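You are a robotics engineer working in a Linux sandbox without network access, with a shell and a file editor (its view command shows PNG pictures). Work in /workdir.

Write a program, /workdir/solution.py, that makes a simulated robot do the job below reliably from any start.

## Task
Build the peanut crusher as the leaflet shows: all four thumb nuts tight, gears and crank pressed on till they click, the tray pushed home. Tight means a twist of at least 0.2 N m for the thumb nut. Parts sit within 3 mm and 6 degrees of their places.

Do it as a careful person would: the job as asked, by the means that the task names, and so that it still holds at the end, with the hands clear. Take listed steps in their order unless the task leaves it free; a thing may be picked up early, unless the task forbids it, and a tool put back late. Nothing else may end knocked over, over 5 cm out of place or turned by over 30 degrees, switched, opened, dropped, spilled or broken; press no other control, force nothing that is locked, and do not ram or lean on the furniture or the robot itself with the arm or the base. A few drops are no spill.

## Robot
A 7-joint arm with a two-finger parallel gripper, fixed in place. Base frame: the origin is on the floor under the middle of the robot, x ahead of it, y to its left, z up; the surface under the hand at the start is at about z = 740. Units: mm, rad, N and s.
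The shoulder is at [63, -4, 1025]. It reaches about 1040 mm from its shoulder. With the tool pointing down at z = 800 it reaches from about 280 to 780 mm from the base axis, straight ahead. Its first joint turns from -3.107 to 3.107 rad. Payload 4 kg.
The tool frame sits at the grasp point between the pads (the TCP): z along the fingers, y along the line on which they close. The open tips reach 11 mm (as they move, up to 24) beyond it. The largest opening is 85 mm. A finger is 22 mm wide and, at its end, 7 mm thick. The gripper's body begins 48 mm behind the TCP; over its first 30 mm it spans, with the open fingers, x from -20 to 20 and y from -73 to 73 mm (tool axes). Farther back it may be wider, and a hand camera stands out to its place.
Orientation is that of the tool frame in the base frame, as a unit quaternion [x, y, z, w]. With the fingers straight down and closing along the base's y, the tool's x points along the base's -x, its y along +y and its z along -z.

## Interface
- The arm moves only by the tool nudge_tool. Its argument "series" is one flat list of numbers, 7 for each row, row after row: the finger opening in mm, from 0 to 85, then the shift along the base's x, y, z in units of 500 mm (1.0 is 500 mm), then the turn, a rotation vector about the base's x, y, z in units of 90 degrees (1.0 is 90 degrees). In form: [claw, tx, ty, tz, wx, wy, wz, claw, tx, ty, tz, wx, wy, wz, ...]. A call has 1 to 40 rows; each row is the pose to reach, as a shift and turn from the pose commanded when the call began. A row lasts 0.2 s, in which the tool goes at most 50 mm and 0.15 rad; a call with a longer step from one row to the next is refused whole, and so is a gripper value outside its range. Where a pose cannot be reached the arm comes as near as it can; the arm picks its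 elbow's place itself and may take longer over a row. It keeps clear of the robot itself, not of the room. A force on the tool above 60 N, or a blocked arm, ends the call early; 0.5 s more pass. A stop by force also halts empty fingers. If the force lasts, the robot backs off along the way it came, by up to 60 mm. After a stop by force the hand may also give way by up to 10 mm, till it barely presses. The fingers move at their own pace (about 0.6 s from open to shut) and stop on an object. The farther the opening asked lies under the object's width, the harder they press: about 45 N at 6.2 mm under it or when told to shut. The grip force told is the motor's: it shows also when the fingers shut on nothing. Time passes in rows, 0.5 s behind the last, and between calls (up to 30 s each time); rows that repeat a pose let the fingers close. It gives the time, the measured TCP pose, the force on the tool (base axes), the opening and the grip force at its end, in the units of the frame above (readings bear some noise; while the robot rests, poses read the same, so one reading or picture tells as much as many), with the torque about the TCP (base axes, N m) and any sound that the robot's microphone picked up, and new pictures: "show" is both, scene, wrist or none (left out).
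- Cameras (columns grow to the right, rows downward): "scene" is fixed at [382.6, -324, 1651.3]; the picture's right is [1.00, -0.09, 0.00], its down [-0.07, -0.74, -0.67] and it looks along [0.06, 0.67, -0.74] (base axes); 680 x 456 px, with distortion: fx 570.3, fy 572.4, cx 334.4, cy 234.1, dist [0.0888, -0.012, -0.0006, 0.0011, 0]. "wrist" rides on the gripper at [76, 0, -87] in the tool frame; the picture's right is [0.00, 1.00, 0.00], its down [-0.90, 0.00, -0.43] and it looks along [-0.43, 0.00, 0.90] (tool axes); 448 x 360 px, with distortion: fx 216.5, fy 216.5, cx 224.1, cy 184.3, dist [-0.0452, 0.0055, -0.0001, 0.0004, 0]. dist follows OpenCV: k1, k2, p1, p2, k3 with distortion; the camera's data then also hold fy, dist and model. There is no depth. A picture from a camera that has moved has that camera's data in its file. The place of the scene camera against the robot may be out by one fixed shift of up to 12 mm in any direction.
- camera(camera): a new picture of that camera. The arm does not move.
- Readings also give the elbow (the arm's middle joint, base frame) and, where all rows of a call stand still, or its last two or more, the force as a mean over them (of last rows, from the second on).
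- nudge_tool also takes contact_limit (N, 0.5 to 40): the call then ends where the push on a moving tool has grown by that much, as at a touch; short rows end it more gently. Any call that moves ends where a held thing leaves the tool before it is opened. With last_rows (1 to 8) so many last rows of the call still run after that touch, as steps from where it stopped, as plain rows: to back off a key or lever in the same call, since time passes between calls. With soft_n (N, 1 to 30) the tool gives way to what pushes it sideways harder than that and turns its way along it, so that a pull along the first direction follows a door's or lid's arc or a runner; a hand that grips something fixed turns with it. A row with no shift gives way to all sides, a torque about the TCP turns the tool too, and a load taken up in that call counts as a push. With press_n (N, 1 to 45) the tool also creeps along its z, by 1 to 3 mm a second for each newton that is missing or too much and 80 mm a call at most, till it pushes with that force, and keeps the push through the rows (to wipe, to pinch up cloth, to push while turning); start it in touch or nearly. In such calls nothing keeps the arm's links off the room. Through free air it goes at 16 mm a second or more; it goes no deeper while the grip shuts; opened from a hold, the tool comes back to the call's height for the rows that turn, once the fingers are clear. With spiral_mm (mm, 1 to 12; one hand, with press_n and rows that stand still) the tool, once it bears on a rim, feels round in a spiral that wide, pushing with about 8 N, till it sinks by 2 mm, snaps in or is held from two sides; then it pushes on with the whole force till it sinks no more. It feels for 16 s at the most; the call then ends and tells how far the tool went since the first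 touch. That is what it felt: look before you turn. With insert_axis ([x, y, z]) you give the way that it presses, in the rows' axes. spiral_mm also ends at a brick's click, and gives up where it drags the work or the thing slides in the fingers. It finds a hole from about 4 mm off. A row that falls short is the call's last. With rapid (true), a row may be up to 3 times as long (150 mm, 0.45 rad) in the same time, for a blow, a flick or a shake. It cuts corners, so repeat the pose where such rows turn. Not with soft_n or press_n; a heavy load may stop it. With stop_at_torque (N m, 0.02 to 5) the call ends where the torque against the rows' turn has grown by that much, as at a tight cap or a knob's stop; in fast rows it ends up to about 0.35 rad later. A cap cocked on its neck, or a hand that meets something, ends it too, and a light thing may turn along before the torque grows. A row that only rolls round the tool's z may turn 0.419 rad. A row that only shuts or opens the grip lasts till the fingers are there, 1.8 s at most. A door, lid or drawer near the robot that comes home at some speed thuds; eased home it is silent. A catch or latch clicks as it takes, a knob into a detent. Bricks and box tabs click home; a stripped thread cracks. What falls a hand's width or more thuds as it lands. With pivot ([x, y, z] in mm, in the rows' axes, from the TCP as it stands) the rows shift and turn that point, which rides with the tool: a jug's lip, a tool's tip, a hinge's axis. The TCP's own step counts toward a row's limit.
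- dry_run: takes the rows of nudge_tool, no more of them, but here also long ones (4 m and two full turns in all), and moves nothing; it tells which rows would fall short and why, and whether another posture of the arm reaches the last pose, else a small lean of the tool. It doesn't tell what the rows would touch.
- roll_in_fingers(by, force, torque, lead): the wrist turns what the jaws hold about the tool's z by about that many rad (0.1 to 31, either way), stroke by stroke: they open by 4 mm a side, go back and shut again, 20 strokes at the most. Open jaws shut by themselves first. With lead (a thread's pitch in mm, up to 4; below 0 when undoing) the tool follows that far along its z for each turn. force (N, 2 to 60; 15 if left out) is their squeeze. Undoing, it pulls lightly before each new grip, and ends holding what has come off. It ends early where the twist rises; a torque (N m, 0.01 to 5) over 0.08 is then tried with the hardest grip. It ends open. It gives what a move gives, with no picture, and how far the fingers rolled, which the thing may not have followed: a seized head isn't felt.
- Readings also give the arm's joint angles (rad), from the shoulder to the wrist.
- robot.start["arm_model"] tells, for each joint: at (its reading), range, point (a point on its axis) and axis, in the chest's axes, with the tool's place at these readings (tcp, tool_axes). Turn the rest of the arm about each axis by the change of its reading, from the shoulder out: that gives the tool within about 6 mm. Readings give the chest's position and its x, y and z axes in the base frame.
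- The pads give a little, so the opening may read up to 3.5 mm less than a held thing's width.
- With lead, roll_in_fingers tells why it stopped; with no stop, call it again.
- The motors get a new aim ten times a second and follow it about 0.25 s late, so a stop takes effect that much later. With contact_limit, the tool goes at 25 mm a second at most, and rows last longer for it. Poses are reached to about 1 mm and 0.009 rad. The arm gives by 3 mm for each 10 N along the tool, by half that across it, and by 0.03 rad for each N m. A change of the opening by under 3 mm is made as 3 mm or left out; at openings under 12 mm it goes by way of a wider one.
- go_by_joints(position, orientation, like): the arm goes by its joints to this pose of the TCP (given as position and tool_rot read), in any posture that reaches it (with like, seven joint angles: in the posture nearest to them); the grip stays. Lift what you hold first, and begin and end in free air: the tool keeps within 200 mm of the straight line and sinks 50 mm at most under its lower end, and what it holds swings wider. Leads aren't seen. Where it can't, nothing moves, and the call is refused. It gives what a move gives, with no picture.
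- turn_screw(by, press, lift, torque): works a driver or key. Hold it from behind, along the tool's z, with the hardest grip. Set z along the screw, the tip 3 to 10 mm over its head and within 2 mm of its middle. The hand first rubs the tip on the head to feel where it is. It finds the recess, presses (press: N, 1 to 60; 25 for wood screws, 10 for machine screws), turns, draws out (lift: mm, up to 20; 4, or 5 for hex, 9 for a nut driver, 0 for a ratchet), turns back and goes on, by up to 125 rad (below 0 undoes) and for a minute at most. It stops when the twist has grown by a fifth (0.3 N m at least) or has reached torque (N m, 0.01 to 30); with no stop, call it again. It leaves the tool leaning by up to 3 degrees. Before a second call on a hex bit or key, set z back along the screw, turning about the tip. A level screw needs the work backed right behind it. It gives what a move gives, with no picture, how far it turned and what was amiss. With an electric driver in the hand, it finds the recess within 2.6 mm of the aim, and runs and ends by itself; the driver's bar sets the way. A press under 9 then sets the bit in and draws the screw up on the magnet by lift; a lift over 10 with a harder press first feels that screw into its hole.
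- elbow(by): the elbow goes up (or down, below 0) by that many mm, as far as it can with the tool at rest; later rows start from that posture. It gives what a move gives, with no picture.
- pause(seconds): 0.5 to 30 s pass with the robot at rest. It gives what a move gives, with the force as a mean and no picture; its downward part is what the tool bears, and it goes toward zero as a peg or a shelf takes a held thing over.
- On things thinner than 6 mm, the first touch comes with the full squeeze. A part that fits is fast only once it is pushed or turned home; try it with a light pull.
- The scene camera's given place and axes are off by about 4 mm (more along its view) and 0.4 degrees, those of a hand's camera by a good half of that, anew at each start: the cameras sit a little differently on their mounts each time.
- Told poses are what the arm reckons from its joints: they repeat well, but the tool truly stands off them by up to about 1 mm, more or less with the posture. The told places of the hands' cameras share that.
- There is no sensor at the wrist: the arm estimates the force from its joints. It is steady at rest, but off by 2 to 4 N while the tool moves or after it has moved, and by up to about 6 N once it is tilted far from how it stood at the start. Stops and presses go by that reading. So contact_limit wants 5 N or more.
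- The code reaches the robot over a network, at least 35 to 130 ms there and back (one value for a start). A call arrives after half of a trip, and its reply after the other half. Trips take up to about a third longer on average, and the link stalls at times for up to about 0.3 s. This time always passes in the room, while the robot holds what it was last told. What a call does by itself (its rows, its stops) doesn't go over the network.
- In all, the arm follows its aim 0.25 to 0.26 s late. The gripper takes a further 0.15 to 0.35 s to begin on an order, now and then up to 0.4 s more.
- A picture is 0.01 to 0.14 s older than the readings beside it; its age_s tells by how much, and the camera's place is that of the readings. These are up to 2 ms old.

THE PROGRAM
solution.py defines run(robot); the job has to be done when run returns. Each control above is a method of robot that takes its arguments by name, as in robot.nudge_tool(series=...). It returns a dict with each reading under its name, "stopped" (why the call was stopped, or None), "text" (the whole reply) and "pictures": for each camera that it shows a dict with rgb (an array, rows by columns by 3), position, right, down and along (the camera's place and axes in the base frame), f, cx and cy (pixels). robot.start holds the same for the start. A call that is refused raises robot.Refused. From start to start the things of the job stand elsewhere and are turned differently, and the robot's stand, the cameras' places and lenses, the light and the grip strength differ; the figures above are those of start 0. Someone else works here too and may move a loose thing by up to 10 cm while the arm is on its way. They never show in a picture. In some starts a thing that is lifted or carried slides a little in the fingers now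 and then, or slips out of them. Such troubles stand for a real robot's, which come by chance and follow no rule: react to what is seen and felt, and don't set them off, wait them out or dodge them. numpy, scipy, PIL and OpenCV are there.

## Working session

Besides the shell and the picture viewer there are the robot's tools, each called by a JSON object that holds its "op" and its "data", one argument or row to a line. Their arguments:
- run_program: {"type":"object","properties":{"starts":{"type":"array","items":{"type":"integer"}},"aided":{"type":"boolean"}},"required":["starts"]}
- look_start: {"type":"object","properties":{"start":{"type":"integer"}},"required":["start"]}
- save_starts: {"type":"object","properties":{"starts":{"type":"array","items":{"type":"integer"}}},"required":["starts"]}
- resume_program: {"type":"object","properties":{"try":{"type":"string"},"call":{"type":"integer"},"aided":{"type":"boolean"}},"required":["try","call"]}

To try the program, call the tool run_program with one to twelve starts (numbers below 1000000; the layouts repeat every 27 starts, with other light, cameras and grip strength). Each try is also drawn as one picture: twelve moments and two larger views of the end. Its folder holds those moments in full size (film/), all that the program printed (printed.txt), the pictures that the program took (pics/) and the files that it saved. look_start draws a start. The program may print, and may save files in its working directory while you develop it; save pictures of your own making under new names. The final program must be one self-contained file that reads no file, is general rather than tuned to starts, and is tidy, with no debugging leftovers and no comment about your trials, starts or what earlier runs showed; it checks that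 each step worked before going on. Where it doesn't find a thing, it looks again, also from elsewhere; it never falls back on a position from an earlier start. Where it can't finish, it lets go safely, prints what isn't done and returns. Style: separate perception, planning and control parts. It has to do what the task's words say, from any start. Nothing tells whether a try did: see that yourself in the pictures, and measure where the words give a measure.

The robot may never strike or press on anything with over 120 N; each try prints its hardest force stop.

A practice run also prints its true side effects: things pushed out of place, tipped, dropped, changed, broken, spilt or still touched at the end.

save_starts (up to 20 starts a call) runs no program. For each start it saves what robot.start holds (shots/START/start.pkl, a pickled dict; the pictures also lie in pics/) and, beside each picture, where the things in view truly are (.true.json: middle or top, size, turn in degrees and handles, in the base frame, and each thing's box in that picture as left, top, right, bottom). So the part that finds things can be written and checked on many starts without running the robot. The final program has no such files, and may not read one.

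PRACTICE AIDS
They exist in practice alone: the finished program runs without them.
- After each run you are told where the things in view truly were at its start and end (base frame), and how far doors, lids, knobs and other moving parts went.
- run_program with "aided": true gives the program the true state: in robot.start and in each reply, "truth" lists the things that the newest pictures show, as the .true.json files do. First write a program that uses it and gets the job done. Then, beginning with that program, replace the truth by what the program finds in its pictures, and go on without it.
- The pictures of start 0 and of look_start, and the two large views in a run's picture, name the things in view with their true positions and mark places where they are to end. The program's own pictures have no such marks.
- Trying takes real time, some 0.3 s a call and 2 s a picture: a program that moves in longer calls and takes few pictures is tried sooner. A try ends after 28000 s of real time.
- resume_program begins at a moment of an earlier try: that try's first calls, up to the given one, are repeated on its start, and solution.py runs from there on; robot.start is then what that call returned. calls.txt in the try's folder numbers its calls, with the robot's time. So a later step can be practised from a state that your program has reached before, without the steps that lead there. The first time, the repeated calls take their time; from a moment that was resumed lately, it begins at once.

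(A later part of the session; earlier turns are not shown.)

View /tmp/m0.png

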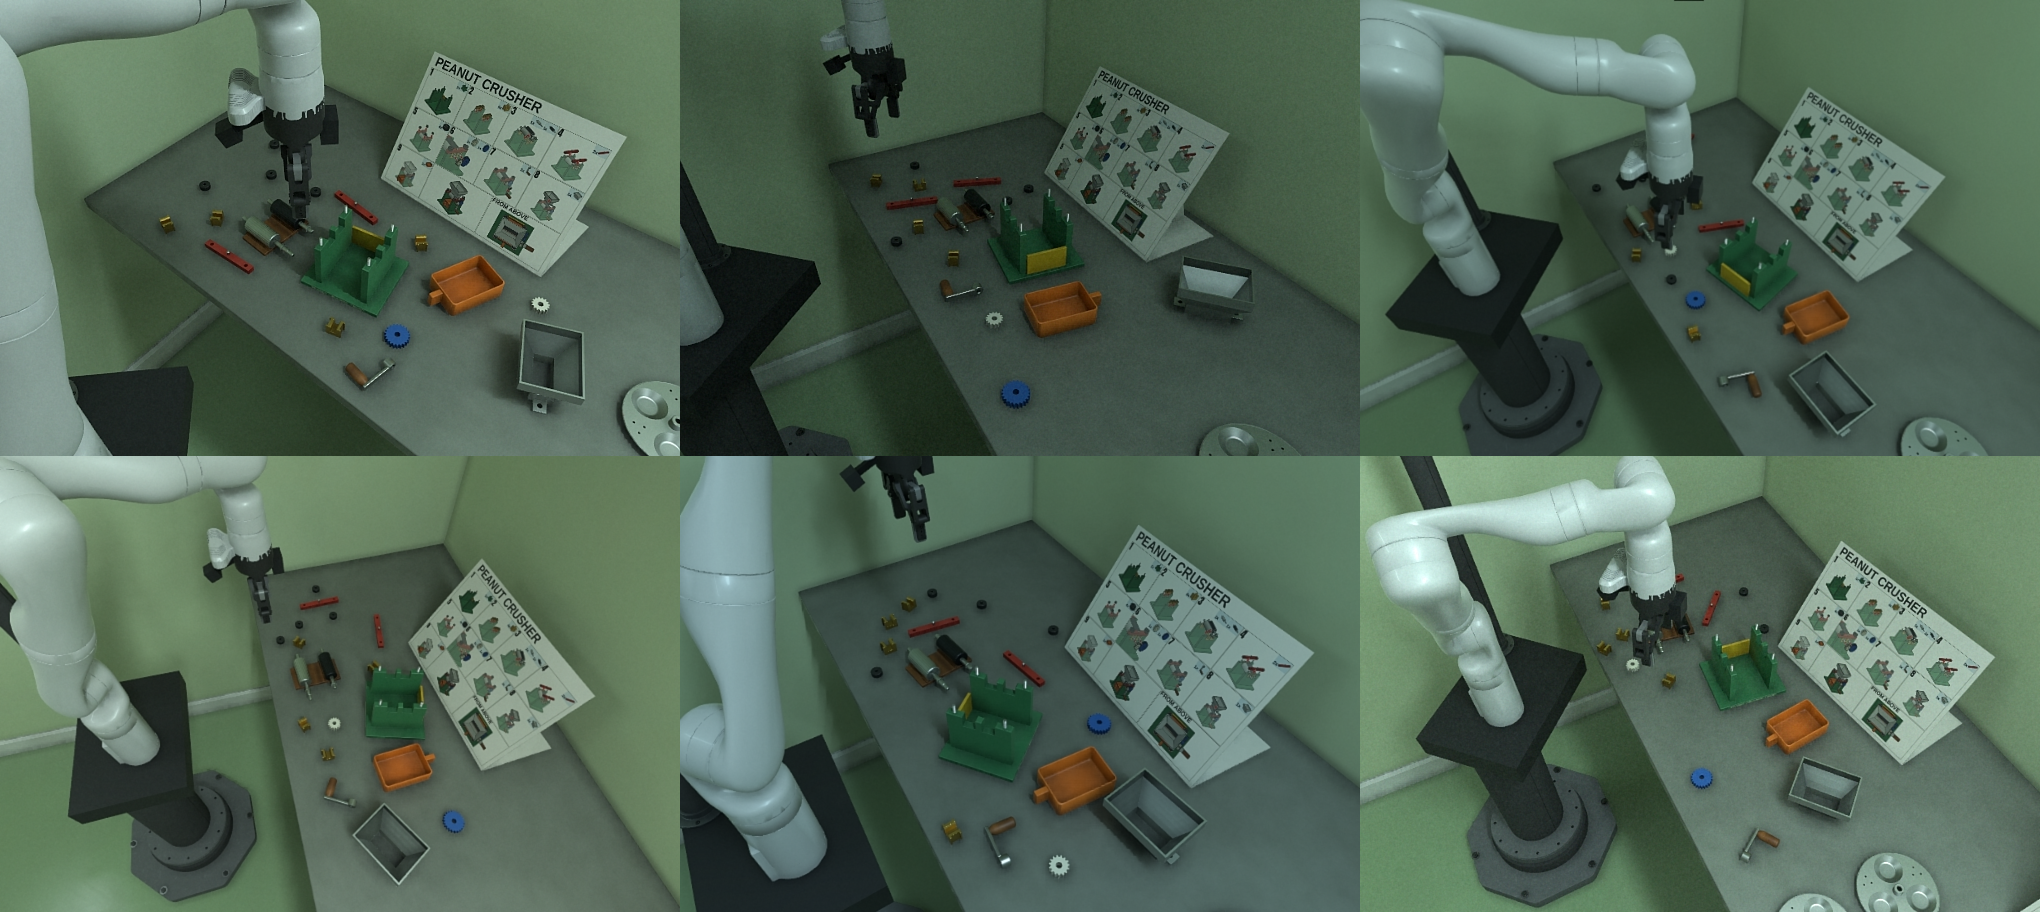

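View /tmp/m1.png

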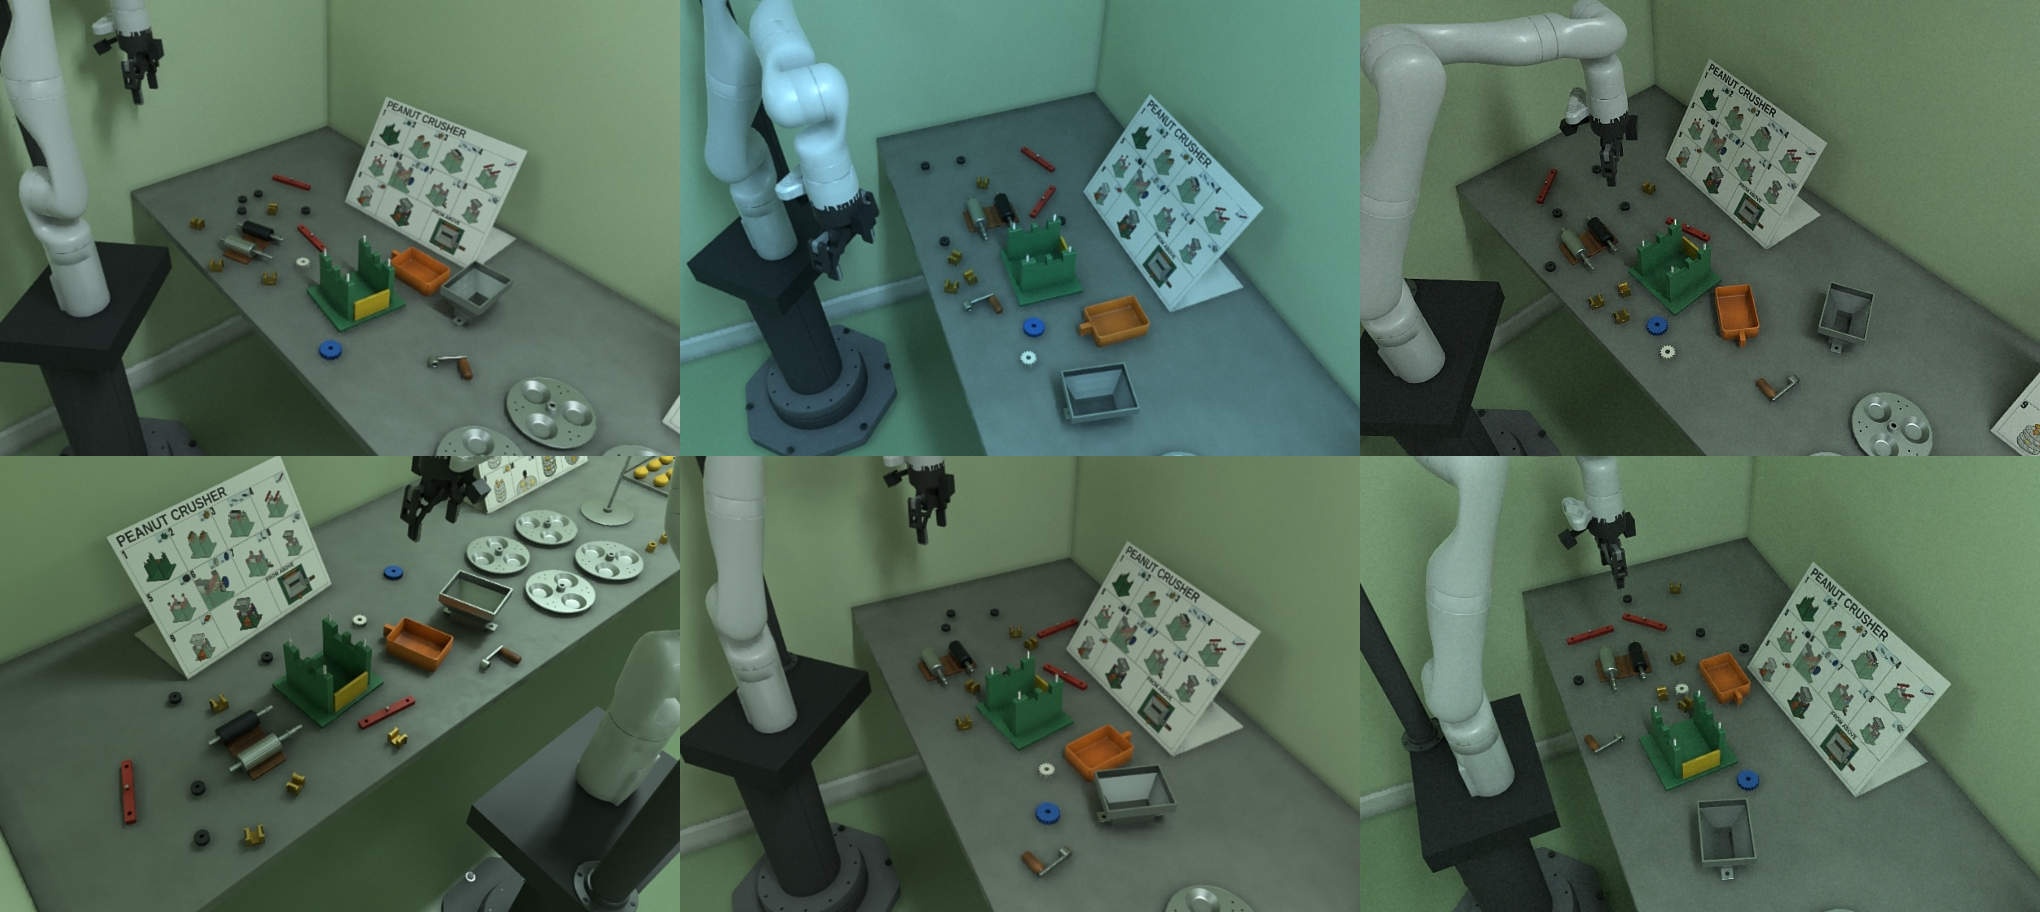

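View /tmp/m2.png

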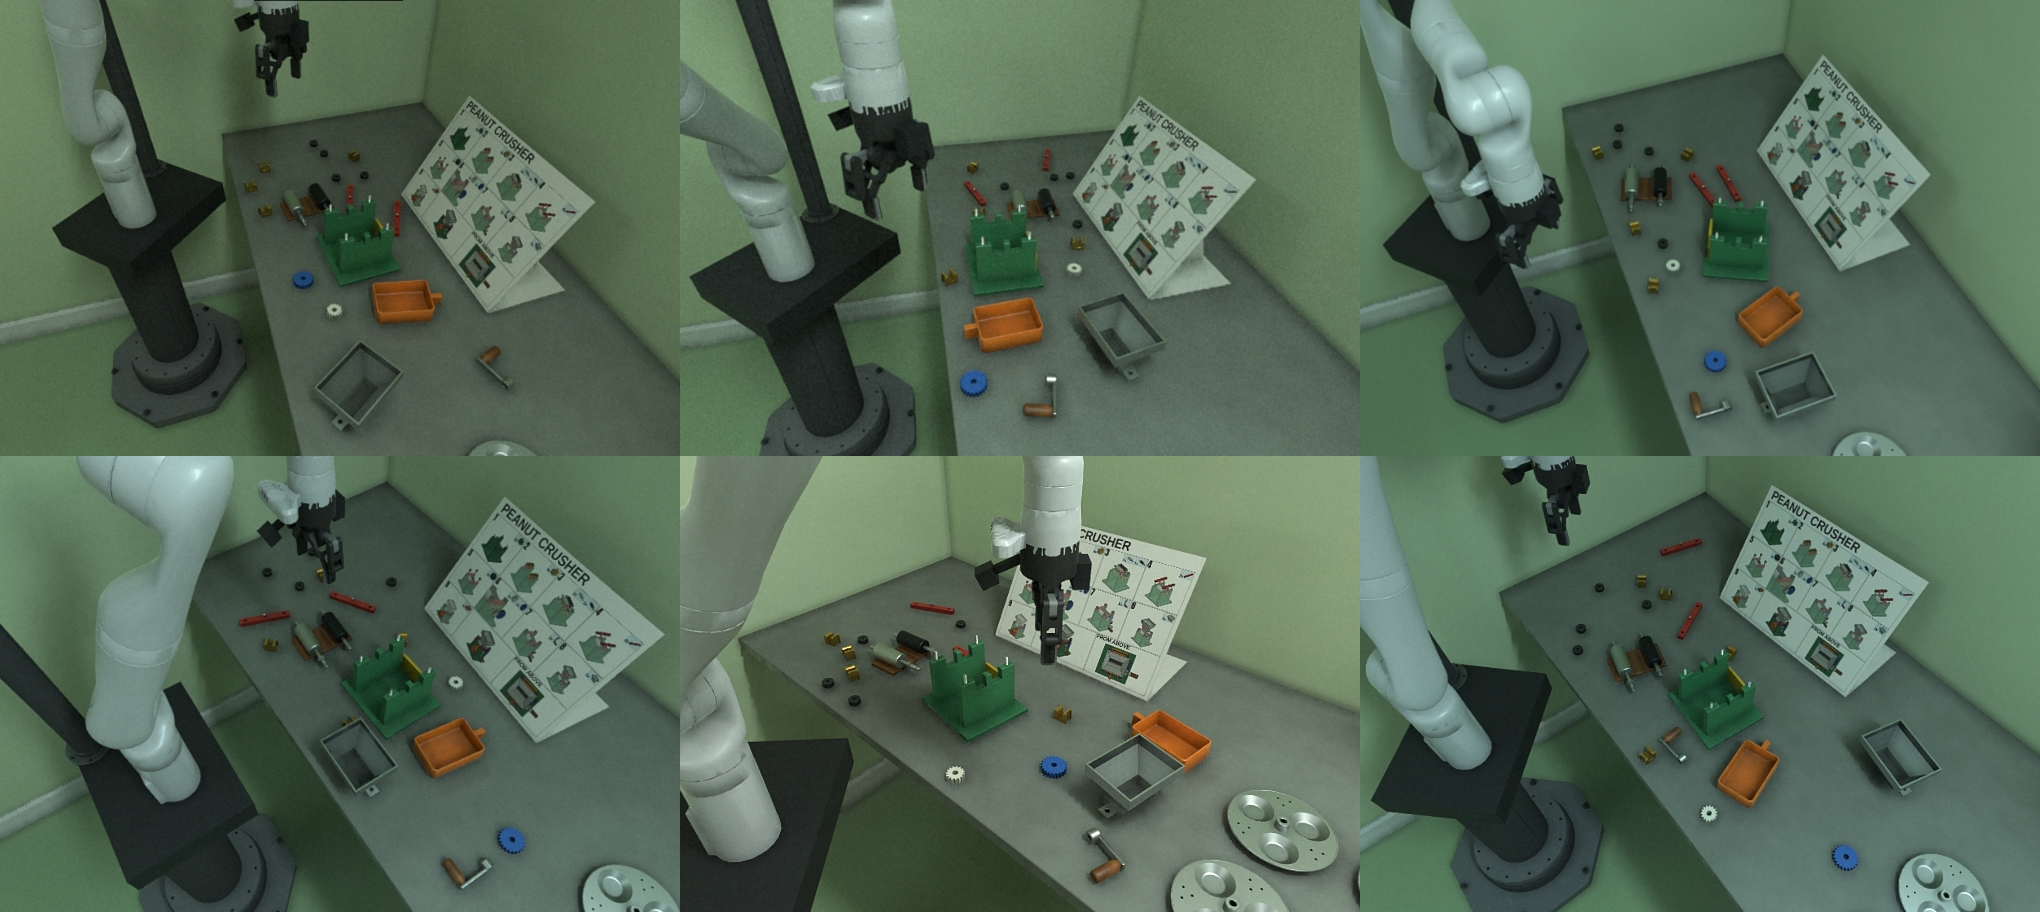

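View /tmp/m3.png

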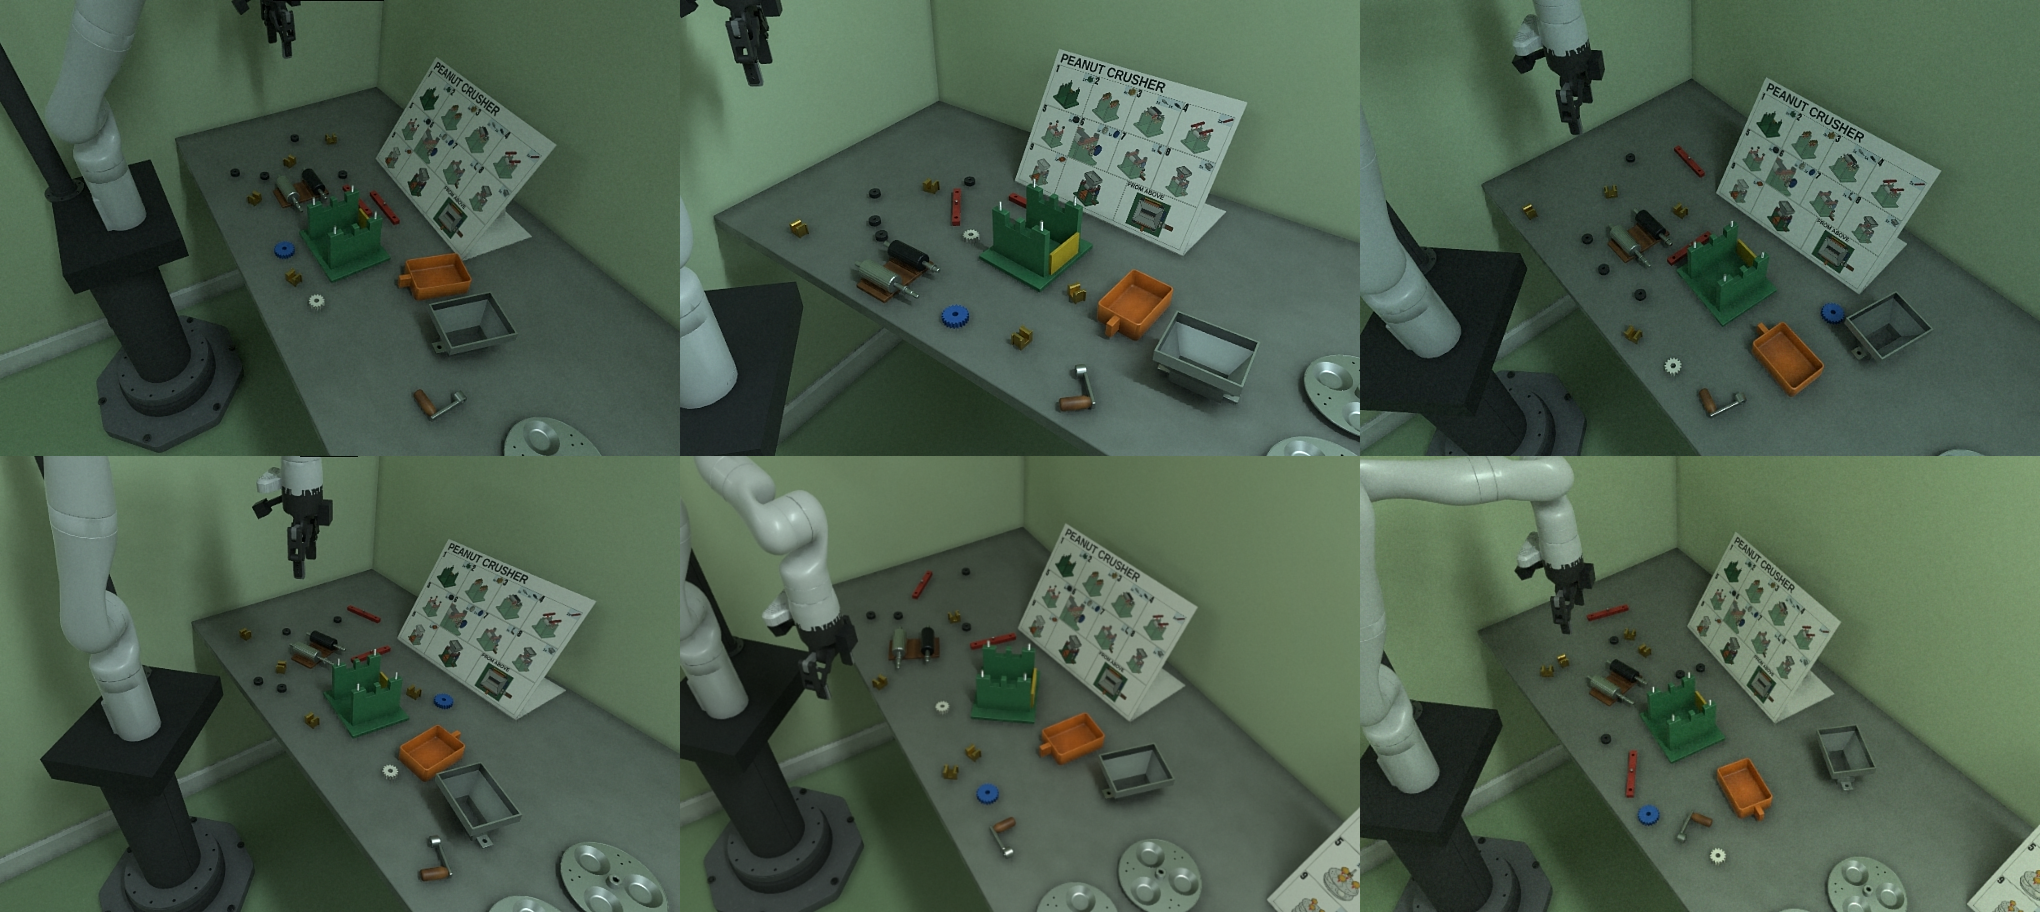

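View /tmp/m4.png

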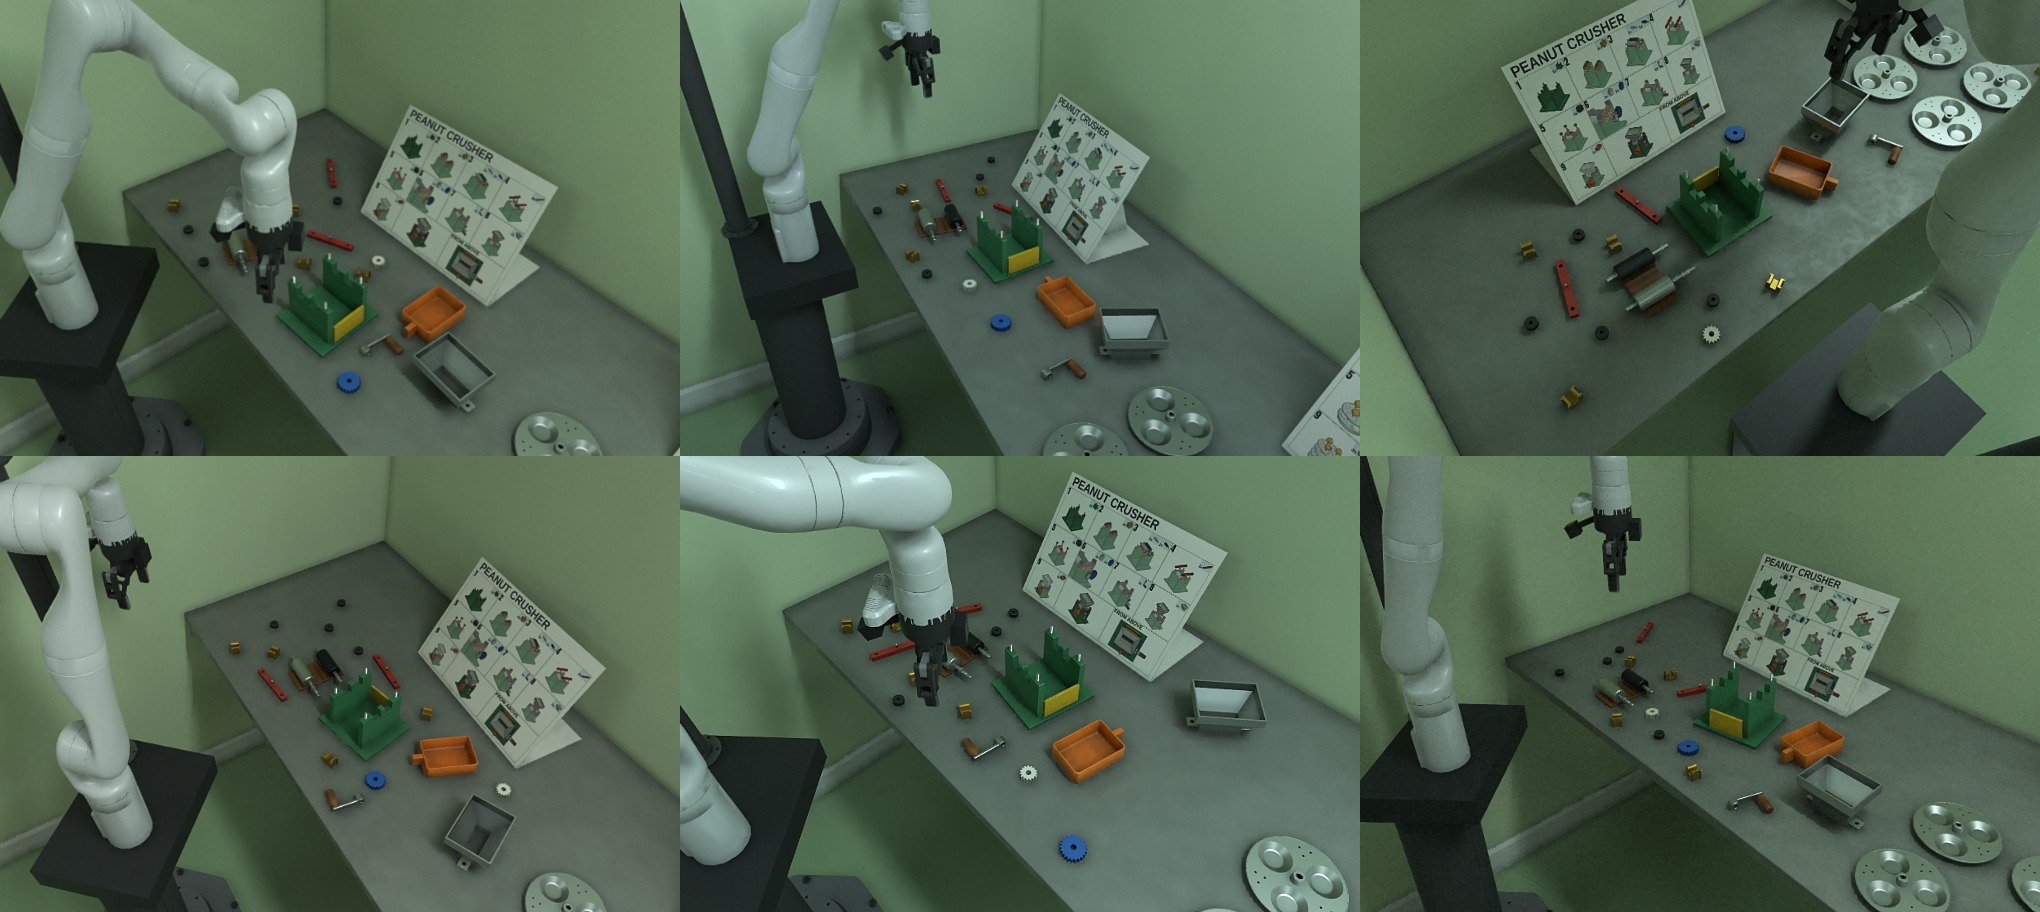

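```bash
cd /workdir; cat > dump2.py <<'E'
import pickle,json,sys,collections
import numpy as np
sizes=collections.defaultdict(set)
for s in range(40):
    st=pickle.load(open(f'shots/{s}/start.pkl','rb'))
    T=json.load(open(f'shots/{s}/pics/000_scene.true.json'))['things']
    W=json.load(open(f'shots/{s}/pics/000_wrist.true.json'))['things']
    for t in T+W: sizes[t['name']].add((tuple(t['size']),round(t['centre'][2]-t['foot_top_z'][0]),t['tilt']))
    f=[t for t in T+W if t['name']=='crusher frame'][0]
    r=[t for t in T+W if 'silver' in t['name']]
    c=f['centre']
    print(s,st['position'],'frame',c,f['yaw'],'az',round(np.degrees(np.arctan2(c[1],c[0]))),'r',round(np.hypot(c[0],c[1])),'chestz',st['chest position'][2],len(T),'roller',r and (r[0]['centre'],r[0]['yaw']),st['pictures']['scene']['rgb'].shape[:2],st['pictures']['wrist']['rgb'].shape[:2],st['pictures']['wrist']['f'])
for k,v in sizes.items(): print(k,v)
E
python3 dump2.py
```

```text
0 [381.0, 256.6, 1116.5] frame [484.0, 393.0, 805.0] -35.0 az 39 r 623 chestz 1024.7 16 roller ([310.0, 492.0, 765.0], -139.0) (456, 680) (360, 448) 216.5
1 [307.2, 342.5, 1023.7] frame [610.0, 362.0, 805.0] -145.0 az 31 r 709 chestz 1024.8 16 roller ([398.0, 426.0, 765.0], -134.0) (456, 680) (360, 448) 216.5
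2 [542.6, 33.2, 1014.5] frame [699.0, 167.0, 805.0] 148.0 az 13 r 719 chestz 1024.9 15 roller ([386.0, 247.0, 765.0], -137.0) (456, 680) (360, 448) 216.5
3 [422.1, 107.3, 1046.0] frame [705.0, -56.0, 805.0] -107.0 az -5 r 707 chestz 1024.7 16 roller ([494.0, 93.0, 765.0], -178.0) (456, 680) (360, 448) 216.5
4 [441.4, 317.9, 1059.7] frame [445.0, 39.0, 805.0] 38.0 az 5 r 447 chestz 1024.8 16 roller ([407.0, 254.0, 765.0], -172.0) (456, 680) (360, 448) 216.5
5 [459.6, 20.0, 1107.5] frame [565.0, 267.0, 805.0] 38.0 az 25 r 625 chestz 1024.8 16 roller ([315.0, 329.0, 765.0], -145.0) (456, 680) (360, 448) 216.5
6 [116.3, 357.2, 1083.6] frame [643.0, 85.0, 805.0] -143.0 az 8 r 649 chestz 1025.0 16 roller ([364.0, 207.0, 765.0], -113.0) (456, 680) (360, 448) 216.5
7 [459.9, -166.1, 1063.9] frame [665.0, 187.0, 805.0] -49.0 az 16 r 691 chestz 1024.8 16 roller ([466.0, 266.0, 765.0], -139.0) (456, 680) (360, 448) 216.5
8 [454.8, 297.7, 1045.6] frame [575.0, 250.0, 805.0] -45.0 az 23 r 627 chestz 1024.8 16 roller ([336.0, 305.0, 765.0], -142.0) (456, 680) (360, 448) 216.5
9 [511.7, 8.8, 1022.5] frame [528.0, 240.0, 805.0] 95.0 az 24 r 580 chestz 1024.8 16 roller ([463.0, 430.0, 765.0], 180.0) (456, 680) (360, 448) 216.5
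10 [309.5, 340.1, 1077.7] frame [573.0, 197.0, 805.0] -34.0 az 19 r 606 chestz 1024.8 16 roller ([321.0, 267.0, 765.0], -134.0) (456, 680) (360, 448) 216.5
11 [416.1, 195.9, 1033.5] frame [464.0, -97.0, 805.0] -177.0 az -12 r 474 chestz 1024.8 16 roller ([380.0, 193.0, 765.0], 173.0) (456, 680) (360, 448) 216.5
12 [423.5, 179.6, 1115.4] frame [618.0, 143.0, 805.0] -42.0 az 13 r 634 chestz 1024.9 16 roller ([415.0, 199.0, 765.0], -130.0) (456, 680) (360, 448) 216.5
13 [435.3, 0.7, 1058.4] frame [447.0, 254.0, 805.0] -46.0 az 30 r 514 chestz 1024.8 16 roller ([373.0, 451.0, 765.0], -139.0) (456, 680) (360, 448) 216.5
14 [431.6, -157.5, 1078.7] frame [677.0, 198.0, 805.0] 109.0 az 16 r 705 chestz 1024.7 16 roller ([371.0, 250.0, 765.0], -154.0) (456, 680) (360, 448) 216.5
15 [452.5, 81.2, 1045.7] frame [533.0, -80.0, 805.0] -90.0 az -9 r 539 chestz 1024.7 16 roller ([457.0, 125.0, 765.0], 176.0) (456, 680) (360, 448) 216.5
16 [519.8, 96.6, 1023.5] frame [402.0, 301.0, 805.0] -54.0 az 37 r 502 chestz 1024.8 16 roller ([223.0, 454.0, 765.0], -130.0) (456, 680) (360, 448) 216.5
17 [252.8, 356.7, 1070.7] frame [574.0, 175.0, 805.0] -50.0 az 17 r 600 chestz 1025.0 16 roller ([348.0, 244.0, 765.0], -150.0) (456, 680) (360, 448) 216.5
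18 [514.1, 59.6, 1052.0] frame [483.0, -330.0, 805.0] -90.0 az -34 r 585 chestz 1024.9 16 roller ([440.0, -122.0, 765.0], 178.0) (456, 680) (360, 448) 216.5
19 [169.6, 336.1, 1098.6] frame [614.0, 228.0, 805.0] -138.0 az 20 r 655 chestz 1024.9 16 roller ([329.0, 168.0, 765.0], -135.0) (456, 680) (360, 448) 216.5
20 [345.8, 302.8, 1082.6] frame [635.0, 177.0, 805.0] -49.0 az 16 r 659 chestz 1025.0 16 roller ([412.0, 242.0, 765.0], -135.0) (456, 680) (360, 448) 216.5
21 [417.8, 191.8, 1092.9] frame [558.0, 177.0, 805.0] -53.0 az 18 r 585 chestz 1024.6 16 roller ([384.0, 334.0, 765.0], -116.0) (456, 680) (360, 448) 216.5
22 [453.4, -97.2, 1032.2] frame [688.0, 202.0, 805.0] -81.0 az 16 r 717 chestz 1024.7 16 roller ([382.0, 270.0, 765.0], -160.0) (456, 680) (360, 448) 216.5
23 [411.3, 206.6, 1092.7] frame [630.0, 225.0, 805.0] -52.0 az 20 r 669 chestz 1024.9 16 roller ([434.0, 302.0, 765.0], -119.0) (456, 680) (360, 448) 216.5
24 [533.9, -101.0, 1020.8] frame [608.0, 52.0, 805.0] -130.0 az 5 r 610 chestz 1024.9 16 roller ([373.0, 208.0, 765.0], -153.0) (456, 680) (360, 448) 216.5
25 [449.5, 96.3, 1070.8] frame [518.0, -267.0, 805.0] -176.0 az -27 r 583 chestz 1024.7 16 roller ([379.0, -69.0, 765.0], 171.0) (456, 680) (360, 448) 216.5
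26 [407.4, -213.0, 1104.7] frame [495.0, -30.0, 805.0] -92.0 az -3 r 496 chestz 1024.7 16 roller ([419.0, 174.0, 765.0], 176.0) (456, 680) (360, 448) 216.5
27 [-29.6, 375.4, 1065.8] frame [484.0, 393.0, 805.0] -35.0 az 39 r 623 chestz 1024.8 16 roller ([310.0, 492.0, 765.0], -139.0) (456, 680) (360, 448) 216.5
28 [438.0, 140.2, 1019.8] frame [610.0, 362.0, 805.0] -145.0 az 31 r 709 chestz 1024.9 16 roller ([398.0, 426.0, 765.0], -134.0) (456, 680) (360, 448) 216.5
29 [431.7, 158.8, 1103.9] frame [699.0, 167.0, 805.0] 148.0 az 13 r 719 chestz 1025.0 16 roller ([386.0, 247.0, 765.0], -137.0) (456, 680) (360, 448) 216.5
30 [473.3, 25.2, 1047.4] frame [705.0, -56.0, 805.0] -107.0 az -5 r 707 chestz 1024.9 16 roller ([494.0, 93.0, 765.0], -178.0) (456, 680) (360, 448) 216.5
31 [347.4, 314.8, 1040.8] frame [445.0, 39.0, 805.0] 38.0 az 5 r 447 chestz 1024.7 16 roller ([407.0, 254.0, 765.0], -172.0) (456, 680) (360, 448) 216.5
32 [510.9, 142.9, 1107.2] frame [565.0, 267.0, 805.0] 38.0 az 25 r 625 chestz 1024.8 16 roller ([315.0, 329.0, 765.0], -145.0) (456, 680) (360, 448) 216.5
33 [380.8, 257.3, 1120.8] frame [643.0, 85.0, 805.0] -143.0 az 8 r 649 chestz 1024.8 16 roller ([364.0, 207.0, 765.0], -113.0) (456, 680) (360, 448) 216.5
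34 [314.2, 335.5, 1025.2] frame [665.0, 187.0, 805.0] -49.0 az 16 r 691 chestz 1024.8 16 roller ([466.0, 266.0, 765.0], -139.0) (456, 680) (360, 448) 216.5
35 [457.0, 46.5, 1080.8] frame [575.0, 250.0, 805.0] -45.0 az 23 r 627 chestz 1024.9 16 roller ([336.0, 305.0, 765.0], -142.0) (456, 680) (360, 448) 216.5
36 [192.8, 323.4, 1110.5] frame [528.0, 240.0, 805.0] 95.0 az 24 r 580 chestz 1024.9 16 roller ([463.0, 430.0, 765.0], 180.0) (456, 680) (360, 448) 216.5
37 [269.4, 372.2, 1047.4] frame [573.0, 197.0, 805.0] -34.0 az 19 r 606 chestz 1024.8 16 roller ([321.0, 267.0, 765.0], -134.0) (456, 680) (360, 448) 216.5
38 [345.6, -303.2, 1095.6] frame [464.0, -97.0, 805.0] -177.0 az -12 r 474 chestz 1024.7 16 roller ([380.0, 193.0, 765.0], 173.0) (456, 680) (360, 448) 216.5
39 [189.7, 418.9, 1023.1] frame [618.0, 143.0, 805.0] -42.0 az 13 r 634 chestz 1024.7 16 roller ([415.0, 199.0, 765.0], -130.0) (456, 680) (360, 448) 216.5
crusher frame {((170.0, 150.0, 131.0), 65, 0)}
bearing block {((21.0, 30.0, 24.0), 12, 0)}
long silver roller {((35.0, 35.0, 155.0), 18, 90)}
short black roller {((35.0, 35.0, 138.0), 18, 90)}
clamp bar {((16.0, 124.0, 22.0), 11, 0)}
hopper {((124.0, 96.0, 81.0), 40, 0)}
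catch tray {((82.0, 142.0, 40.0), 20, 0)}
thumb nut {((25.0, 24.0, 15.0), 7, 0)}
small white gear {((29.0, 29.0, 12.0), 6, 0)}
large blue gear {((43.0, 43.0, 12.0), 6, 0)}
crank {((76.0, 20.0, 52.0), 11, 90)}
roller rest {((72.0, 130.0, 12.0), 6, 0)}
```

{"op": "look_start", "data": {
  "start": 4
}}

```text
time: 0.0
position: [441.4, 317.9, 1059.7]
tool_rot: [-0.001, 1.0, -0.001, 0.0]
force: [0.0, 0.0, 0.0]
moment: [0.0, 0.0, 0.0]
gripper_width: 85.2
grasp_force: 0.0
joint angles: [0.651, 0.456, -0.07, 1.225, 0.033, 1.463, 2.424]
elbow: [210.0, 107.9, 1402.8]
chest position: [0.0, -0.2, 1024.8]
chest axes: [[1.0, 0.0004, 0.0], [-0.0004, 1.0, 0.0], [0.0, 0.0, 1.0]]
pictures: runs/003_start4/pics/000_scene.png, runs/003_start4/pics/000_wrist.png
```

```bash
cd /workdir; mkdir -p dev; cat > dev/geo.py <<'E'
import numpy as np, cv2, pickle, json
from scipy.spatial.transform import Rotation as Rot
class Cam:
    def __init__(s,p):
        s.rgb=p.get('rgb'); s.pos=np.array(p['position'],float)
        R=np.array([p['right'],p['down'],p['along']],float)
        u,_,v=np.linalg.svd(R); s.R=u@v
        s.K=np.array([[p['f'],0,p['cx']],[0,p.get('fy',p['f']),p['cy']],[0,0,1.]])
        s.d=np.array(p.get('dist',[0]*5),float)
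    def proj(s,P):
        P=np.asarray(P,float); q=(P.reshape(-1,3)-s.pos)@s.R.T
        uv,_=cv2.projectPoints(q,np.zeros(3),np.zeros(3),s.K,s.d)
        return uv.reshape(P.shape[:-1]+(2,))
    def ray(s,uv):
        uv=np.asarray(uv,float); n=cv2.undistortPoints(uv.reshape(-1,1,2),s.K,s.d).reshape(-1,2)
        r=np.c_[n,np.ones(len(n))]@s.R
        return (r/np.linalg.norm(r,axis=1)[:,None]).reshape(uv.shape[:-1]+(3,))
    def onz(s,uv,z):
        r=s.ray(uv); return s.pos+r*((z-s.pos[2])/r[...,2])[...,None]
def start(s): return pickle.load(open(f'/workdir/shots/{s}/start.pkl','rb'))
def tri(cams,uvs):
    A=np.zeros((3,3));b=np.zeros(3)
    for c,u in zip(cams,uvs):
        r=c.ray(u);M=np.eye(3)-np.outer(r,r);A+=M;b+=M@c.pos
    return np.linalg.solve(A,b)
E
cd dev; python3 -c "
from geo import *
c=Cam(start(0)['pictures']['scene']);c2=Cam(start(27)['pictures']['scene'])
print(c.onz([[381,179],[542,276],[588,226],[85,198],[325,85],[416,455]],740))
print(tri([c,c2],[[435,52],[481,101]]),tri([c,c2],[[626,137],[605,212]]))
import json
for s in (0,27):
  for f in ('scene','wrist'):
    for t in json.load(open(f'../shots/{s}/pics/000_{f}.true.json'))['things']:
        if t['name'] in('crank','large blue gear','roller rest'): print(t)
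"
```

```text
[[ 582.75295086  659.24070247  740.        ]
 [ 859.97808316  346.08446158  740.        ]
 [1000.73523241  469.32743187  740.        ]
 [ -90.5920227   655.1379247   740.        ]
 [ 482.36059329 1055.01271214  740.        ]
 [ 543.1582512    17.27397342  740.        ]]
[ 686.70327069  726.46159222 1019.60970148] [ 958.07470599  427.62458457 1011.95231657]
```

View /workdir/runs/003_start4/pics/000_scene.png

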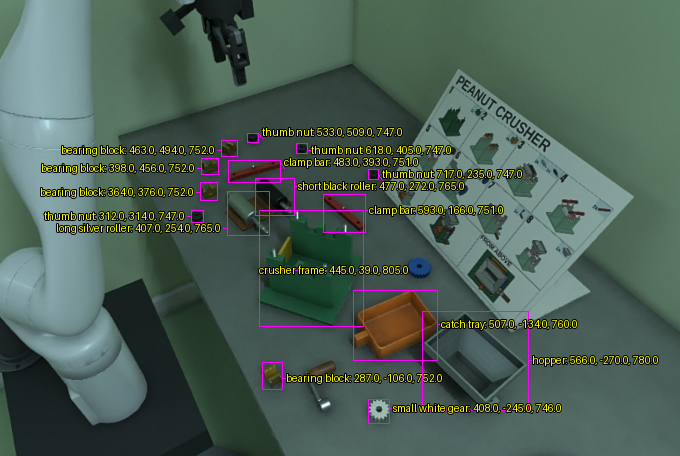

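```bash
cd /workdir; cat > dev/base.py <<'E'
import numpy as np, pickle, os, sys, time
from scipy.spatial.transform import Rotation as Rot
CAM_P=np.array([76,0,-87.]); 
CAM_R=np.array([[0,1,0],[-0.9027,0,-0.4304],[-0.4304,0,0.9027]])
def unit(v): v=np.asarray(v,float); return v/np.linalg.norm(v)
def down(yaw):
    c,s=np.cos(yaw),np.sin(yaw)
    return np.array([[-c,-s,0],[-s,c,0],[0,0,-1.]]).T
def campose(pos,along,dn):
    a=unit(along); d=unit(dn-np.dot(dn,a)*a); r=np.cross(d,a)
    C=np.array([r,d,a]); u,_,v=np.linalg.svd(C.T@CAM_R); R=u@v
    return np.asarray(pos,float)-R@CAM_P,R
class Arm:
    def __init__(s,robot):
        s.r=robot; s.take(robot.start); s.sync(); s.w=85; s.n=0
    def take(s,x):
        s.last=x; s.p=np.array(x['position'],float); s.R=Rot.from_quat(x['tool_rot']).as_matrix(); return x
    def sync(s): s.cp=s.p.copy(); s.cR=s.R.copy()
    def go(s,p,R=None,w=None,step=45,astep=0.14,hold=0,**k):
        R=s.cR if R is None else R; p=np.asarray(p,float)
        if w is not None: s.w=w
        d=p-s.cp; rv=Rot.from_matrix(R@s.cR.T).as_rotvec()
        n=int(max(1,np.ceil(np.linalg.norm(d)/step),np.ceil(np.linalg.norm(rv)/astep)))
        rows=[[s.w,*(d*min(i+1,n)/n/500),*(rv*min(i+1,n)/n/(np.pi/2))] for i in range(n+hold)]
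        x=s.take(s.r.nudge_tool(series=[float(v) for r in rows for v in r],**k))
        s.cp,s.cR=p,R
        e=np.linalg.norm(s.p-p)
        print('go',np.round(p,1),'err',np.round(s.p-p,1),'rot',np.round(Rot.from_matrix(s.R@R.T).as_rotvec(),3),x['stopped'],'F',x['force'],'w',x['gripper_width'],'t',x['time'])
        if x['stopped'] or e>5: s.sync()
        return x
    def snap(s,name,cam='wrist'):
        x=s.r.camera(camera=cam); pickle.dump((x['pictures'][cam],s.last['position'],s.last['tool_rot'],x.get('truth')),open(f'{name}.pkl','wb')); return x
E
cat > dev/e1.py <<'E'
def run(robot):
    print(os.getcwd(),os.listdir('.'),sys.path, __file__ if '__file__' in globals() else None)
    print([m for m in dir(robot) if not m.startswith('_')])
    print(robot.start.get('truth'))
    a=Arm(robot)
    bl=np.array([583,659,740.]);br=np.array([860,346,740.]);tl=np.array([687,726,1020.]);tr=np.array([958,428,1012.])
    n=unit(np.cross(br-bl,tl-bl)); up=unit(tl-bl)
    print(n)
    k=0
    for v,us in ((0.74,(0.14,0.38,0.62,0.86)),(0.47,(0.86,0.62,0.38,0.14)),(0.2,(0.14,0.38,0.62,0.86))):
        for u in us:
            t=bl+(br-bl)*u+up*v*305
            p,R=campose(t+n*150,-n,-up)
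            if k==0: a.go(a.p+[0,0,0],R)
            x=a.go(p,R); a.snap(f'leaf{k}'); k+=1
    print(x['text'])
    print(x.keys())
E
cat dev/base.py dev/e1.py > solution.py
```

```text
(no output)
```

{"op": "run_program", "data": {
  "starts": [0],
  "aided": true
}}

```text
start 0: the program ran to its end; ended at 25 s after 25 calls; force stops 0; side effects: pc frame is still touched; picture: runs/004_start0/film.png
truly, at the start (base frame, mm): crusher frame middle [484.0, 393.0, 805.0], turned -35.0 degrees; bearing block middle [629.0, 454.0, 752.0], turned 178.0 degrees; bearing block middle [431.0, 264.0, 752.0], turned -120.0 degrees; bearing block middle [199.0, 567.0, 752.0], turned 168.0 degrees; bearing block middle [93.0, 558.0, 752.0], turned -154.0 degrees; long silver roller middle [310.0, 492.0, 765.0], turned -139.0 degrees; short black roller middle [358.0, 545.0, 765.0], turned -139.0 degrees; clamp bar middle [228.0, 460.0, 751.0], turned -132.0 degrees; clamp bar middle [505.0, 577.0, 751.0], turned -142.0 degrees; hopper middle [773.0, 133.0, 780.0], turned -111.0 degrees; catch tray middle [681.0, 327.0, 760.0], turned -69.0 degrees; thumb nut middle [329.0, 812.0, 747.0], turned 119.0 degrees; thumb nut middle [166.0, 676.0, 747.0], turned 153.0 degrees; thumb nut middle [419.0, 632.0, 747.0], turned -52.0 degrees; thumb nut middle [319.0, 701.0, 747.0], turned 24.0 degrees; small white gear middle [823.0, 281.0, 746.0], turned -140.0 degrees
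truly, at the end (base frame, mm): crusher frame middle [484.0, 393.0, 805.0], turned -34.0 degrees; bearing block middle [629.0, 454.0, 752.0], turned 178.0 degrees; bearing block middle [431.0, 264.0, 752.0], turned -120.0 degrees; long silver roller middle [310.0, 492.0, 765.0], turned -139.0 degrees; short black roller middle [358.0, 545.0, 765.0], turned -139.0 degrees; clamp bar middle [228.0, 460.0, 751.0], turned -132.0 degrees; clamp bar middle [505.0, 577.0, 751.0], turned -142.0 degrees; hopper middle [773.0, 133.0, 780.0], turned -111.0 degrees; catch tray middle [681.0, 327.0, 760.0], turned -69.0 degrees; small white gear middle [823.0, 281.0, 746.0], turned -140.0 degrees; large blue gear middle [543.0, 238.0, 746.0], turned -39.0 degrees; crank middle [485.0, 180.0, 750.0], turned -145.0 degrees; leaflet middle [784.0, 572.0, 873.0], turned -50.0 degrees; roller rest middle [326.0, 526.0, 746.0], turned -49.0 degrees
] w 85.2 t 9.7
go [794.2 484.  933.5] err [-0.  0.  0.] rot [-0.446 -0.178  0.436] None F [-0.8, -1.7, 2.5] w 85.2 t 11.8
go [860.7 408.9 933.5] err [-0.6  0.2 -0.3] rot [-0.447 -0.177  0.44 ] None F [-1.2, -1.9, 2.2] w 85.2 t 13.2
go [832.7 390.8 858.1] err [ 1.4 -1.4 -0.6] rot [-0.446 -0.178  0.436] None F [-1.9, -2.4, 3.0] w 85.2 t 15.1
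go [766.3 466.  858.1] err [ 0.9 -2.2 -0.5] rot [-0.448 -0.177  0.43 ] None F [-1.1, -2.5, 1.6] w 85.2 t 16.6
go [699.8 541.1 858.1] err [ 1.5 -0.9 -0.6] rot [-0.447 -0.177  0.433] None F [-1.0, -3.1, 0.9] w 85.2 t 18.7
go [633.3 616.2 858.1] err [ 3.6 -3.4 -0.8] rot [-0.447 -0.177  0.429] None F [-0.4, -3.2, 1.7] w 85.2 t 20.1
go [605.3 598.2 782.8] err [19.6 18.5 66.6] rot [-0.339 -0.148  0.353] stopped in row 3: the arm was blocked; the commanded pose is now the measured one F [0.1, -2.9, 2.9] w 85.2 t 21.4
go [671.8 523.1 782.8] err [-42.2  91.1  74.8] rot [-0.311 -0.148  0.332] stopped in row 2: the arm was blocked; the commanded pose is now the measured one F [-1.8, -2.9, 2.3] w 85.2 t 22.6
go [738.3 447.9 782.8] err [-103.2  164.8  101.8] rot [-0.224 -0.17   0.311] stopped in row 3: the arm was blocked (hand on something outside); the commanded pose is now the measured one F [0.3, -2.6, 2.3] w 85.2 t 23.7
go [804.8 372.8 782.8] err [-168.2  238.8  108.1] rot [-0.202 -0.172  0.303] stopped in row 2: the arm was blocked (hand on something outside); the commanded pose is now the measured one F [-0.3, -2.4, 3.0] w 85.2 t 24.9
time: 24.9
position: [636.6, 611.6, 890.9]
tool_rot: [0.583, 0.404, 0.649, -0.275]
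force: [-0.3, -2.4, 3.0]
moment: [-0.57, 0.2, 0.16]
gripper_width: 85.2
grasp_force: 0.0
joint angles: [0.909, 1.239, 0.36, 1.456, -2.915, 1.178, 2.915]
elbow: [309.2, 311.0, 1160.0]
joints allow a turn about the tool's z of: [6.283, -0.524]
the wrist leant on something, up to 35 N
chest position: [-0.1, 0.0, 1024.7]
chest axes: [[1.0, 0.0, 0.0001], [0.0, 1.0, 0.0], [-0.0001, 0.0, 1.0]]
hardest press of base, trunk or arm so far: 57 N
stops so far: 4
stopped in row 2: the arm was blocked (hand on something outside); the commanded pose is now the measured one
dict_keys(['stopped', 'text', 'time', 'position', 'tool_rot', 'force', 'moment', 'gripper_width', 'grasp_force', 'joint angles', 'elbow', "joints allow a turn about the tool's z of", 'the wrist leant on something, up to 35 N', 'chest position', 'chest axes', 'hardest press of base, trunk or arm so far', 'stops so far', 'stopped in row 2', 'truth', 'pictures'])
```

```bash
cd /workdir; ls runs/004_start0 runs/004_start0/*/; cut -c1-700 runs/004_start0/printed.txt | head -12; cat runs/004_start0/calls.txt | cut -c1-300| head; ls
```

```text
runs/004_start0:
calls.txt
film
film.png
leaf0.pkl
leaf1.pkl
leaf10.pkl
leaf11.pkl
leaf2.pkl
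leaf3.pkl
leaf4.pkl
leaf5.pkl
leaf6.pkl
leaf7.pkl
leaf8.pkl
leaf9.pkl
pics
printed.txt
solution.py

runs/004_start0/film/:
00_0s.png
01_0s.png
02_8s.png
03_8s.png
04_13s.png
05_13s.png
06_19s.png
07_19s.png
08_24s.png
09_24s.png
10_25s.png
11_25s.png

runs/004_start0/pics/:
000_scene.json
000_scene.png
000_wrist.json
000_wrist.png
004_wrist.json
004_wrist.png
006_wrist.json
006_wrist.png
008_wrist.json
008_wrist.png
010_wrist.json
010_wrist.png
013_wrist.json
013_wrist.png
015_wrist.json
015_wrist.png
018_wrist.json
018_wrist.png
020_wrist.json
020_wrist.png
022_wrist.json
022_wrist.png
024_wrist.json
024_wrist.png
027_wrist.json
027_wrist.png
029_wrist.json
029_wrist.png
['Refused', 'start']
[{'name': 'crusher frame', 'centre': [484.0, 393.0, 805.0], 'size': [170.0, 150.0, 131.0], 'yaw': -35.0, 'tilt': 0, 'foot_top_z': [740.0, 871.0]}, {'name': 'bearing block', 'centre': [629.0, 454.0, 752.0], 'size': [21.0, 30.0, 24.0], 'yaw': 178.0, 'tilt': 0, 'foot_top_z': [740.0, 764.0]}, {'name': 'bearing block', 'centre': [431.0, 264.0, 752.0], 'size': [21.0, 30.0, 24.0], 'yaw': -120.0, 'tilt': 0, 'foot_top_z': [740.0, 764.0]}, {'name': 'bearing block', 'centre': [199.0, 567.0, 752.0], 'size': [21.0, 30.0, 24.0], 'yaw': 168.0, 'tilt': 0, 'foot_top_z': [740.0, 764.0]}, {'name': 'bearing block', 'centre': [93.0, 558.0, 752.0], 'size': [21.0, 30.0, 24.0], 'yaw': -154.0, 'tilt': 0, 'foot_top_z
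[-0.68626723 -0.60733554  0.40022598]
go [ 381.   256.6 1116.5] err [ 0.3 -0.5 -0.2] rot [-0.446 -0.178  0.436] None F [-1.1, -1.2, 2.6] w 85.2 t 4.1
go [661.3 634.2 933.5] err [ 1.4 -1.9 -0.3] rot [-0.445 -0.178  0.438] None F [-1.3, -2.0, 2.2] w 85.2 t 8.3
go [727.8 559.1 933.5] err [ 0.5 -1.4 -0.1] rot [-0.444 -0.177  0.443] None F [-1.6, -1.6, 2.5] w 85.2 t 9.7
go [794.2 484.  933.5] err [-0.  0.  0.] rot [-0.446 -0.178  0.436] None F [-0.8, -1.7, 2.5] w 85.2 t 11.8
go [860.7 408.9 933.5] err [-0.6  0.2 -0.3] rot [-0.447 -0.177  0.44 ] None F [-1.2, -1.9, 2.2] w 85.2 t 13.2
go [832.7 390.8 858.1] err [ 1.4 -1.4 -0.6] rot [-0.446 -0.178  0.436] None F [-1.9, -2.4, 3.0] w 85.2 t 15.1
go [766.3 466.  858.1] err [ 0.9 -2.2 -0.5] rot [-0.448 -0.177  0.43 ] None F [-1.1, -2.5, 1.6] w 85.2 t 16.6
go [699.8 541.1 858.1] err [ 1.5 -0.9 -0.6] rot [-0.447 -0.177  0.433] None F [-1.0, -3.1, 0.9] w 85.2 t 18.7
1 4.1 s nudge_tool
2 8.3 s nudge_tool
3 8.4 s camera
4 9.7 s nudge_tool
5 9.8 s camera
6 11.8 s nudge_tool
7 12.0 s camera
8 13.2 s nudge_tool
9 13.4 s camera
10 15.1 s nudge_tool
dev
dump.py
dump2.py
pics
runs
shots
solution.py
start0
```

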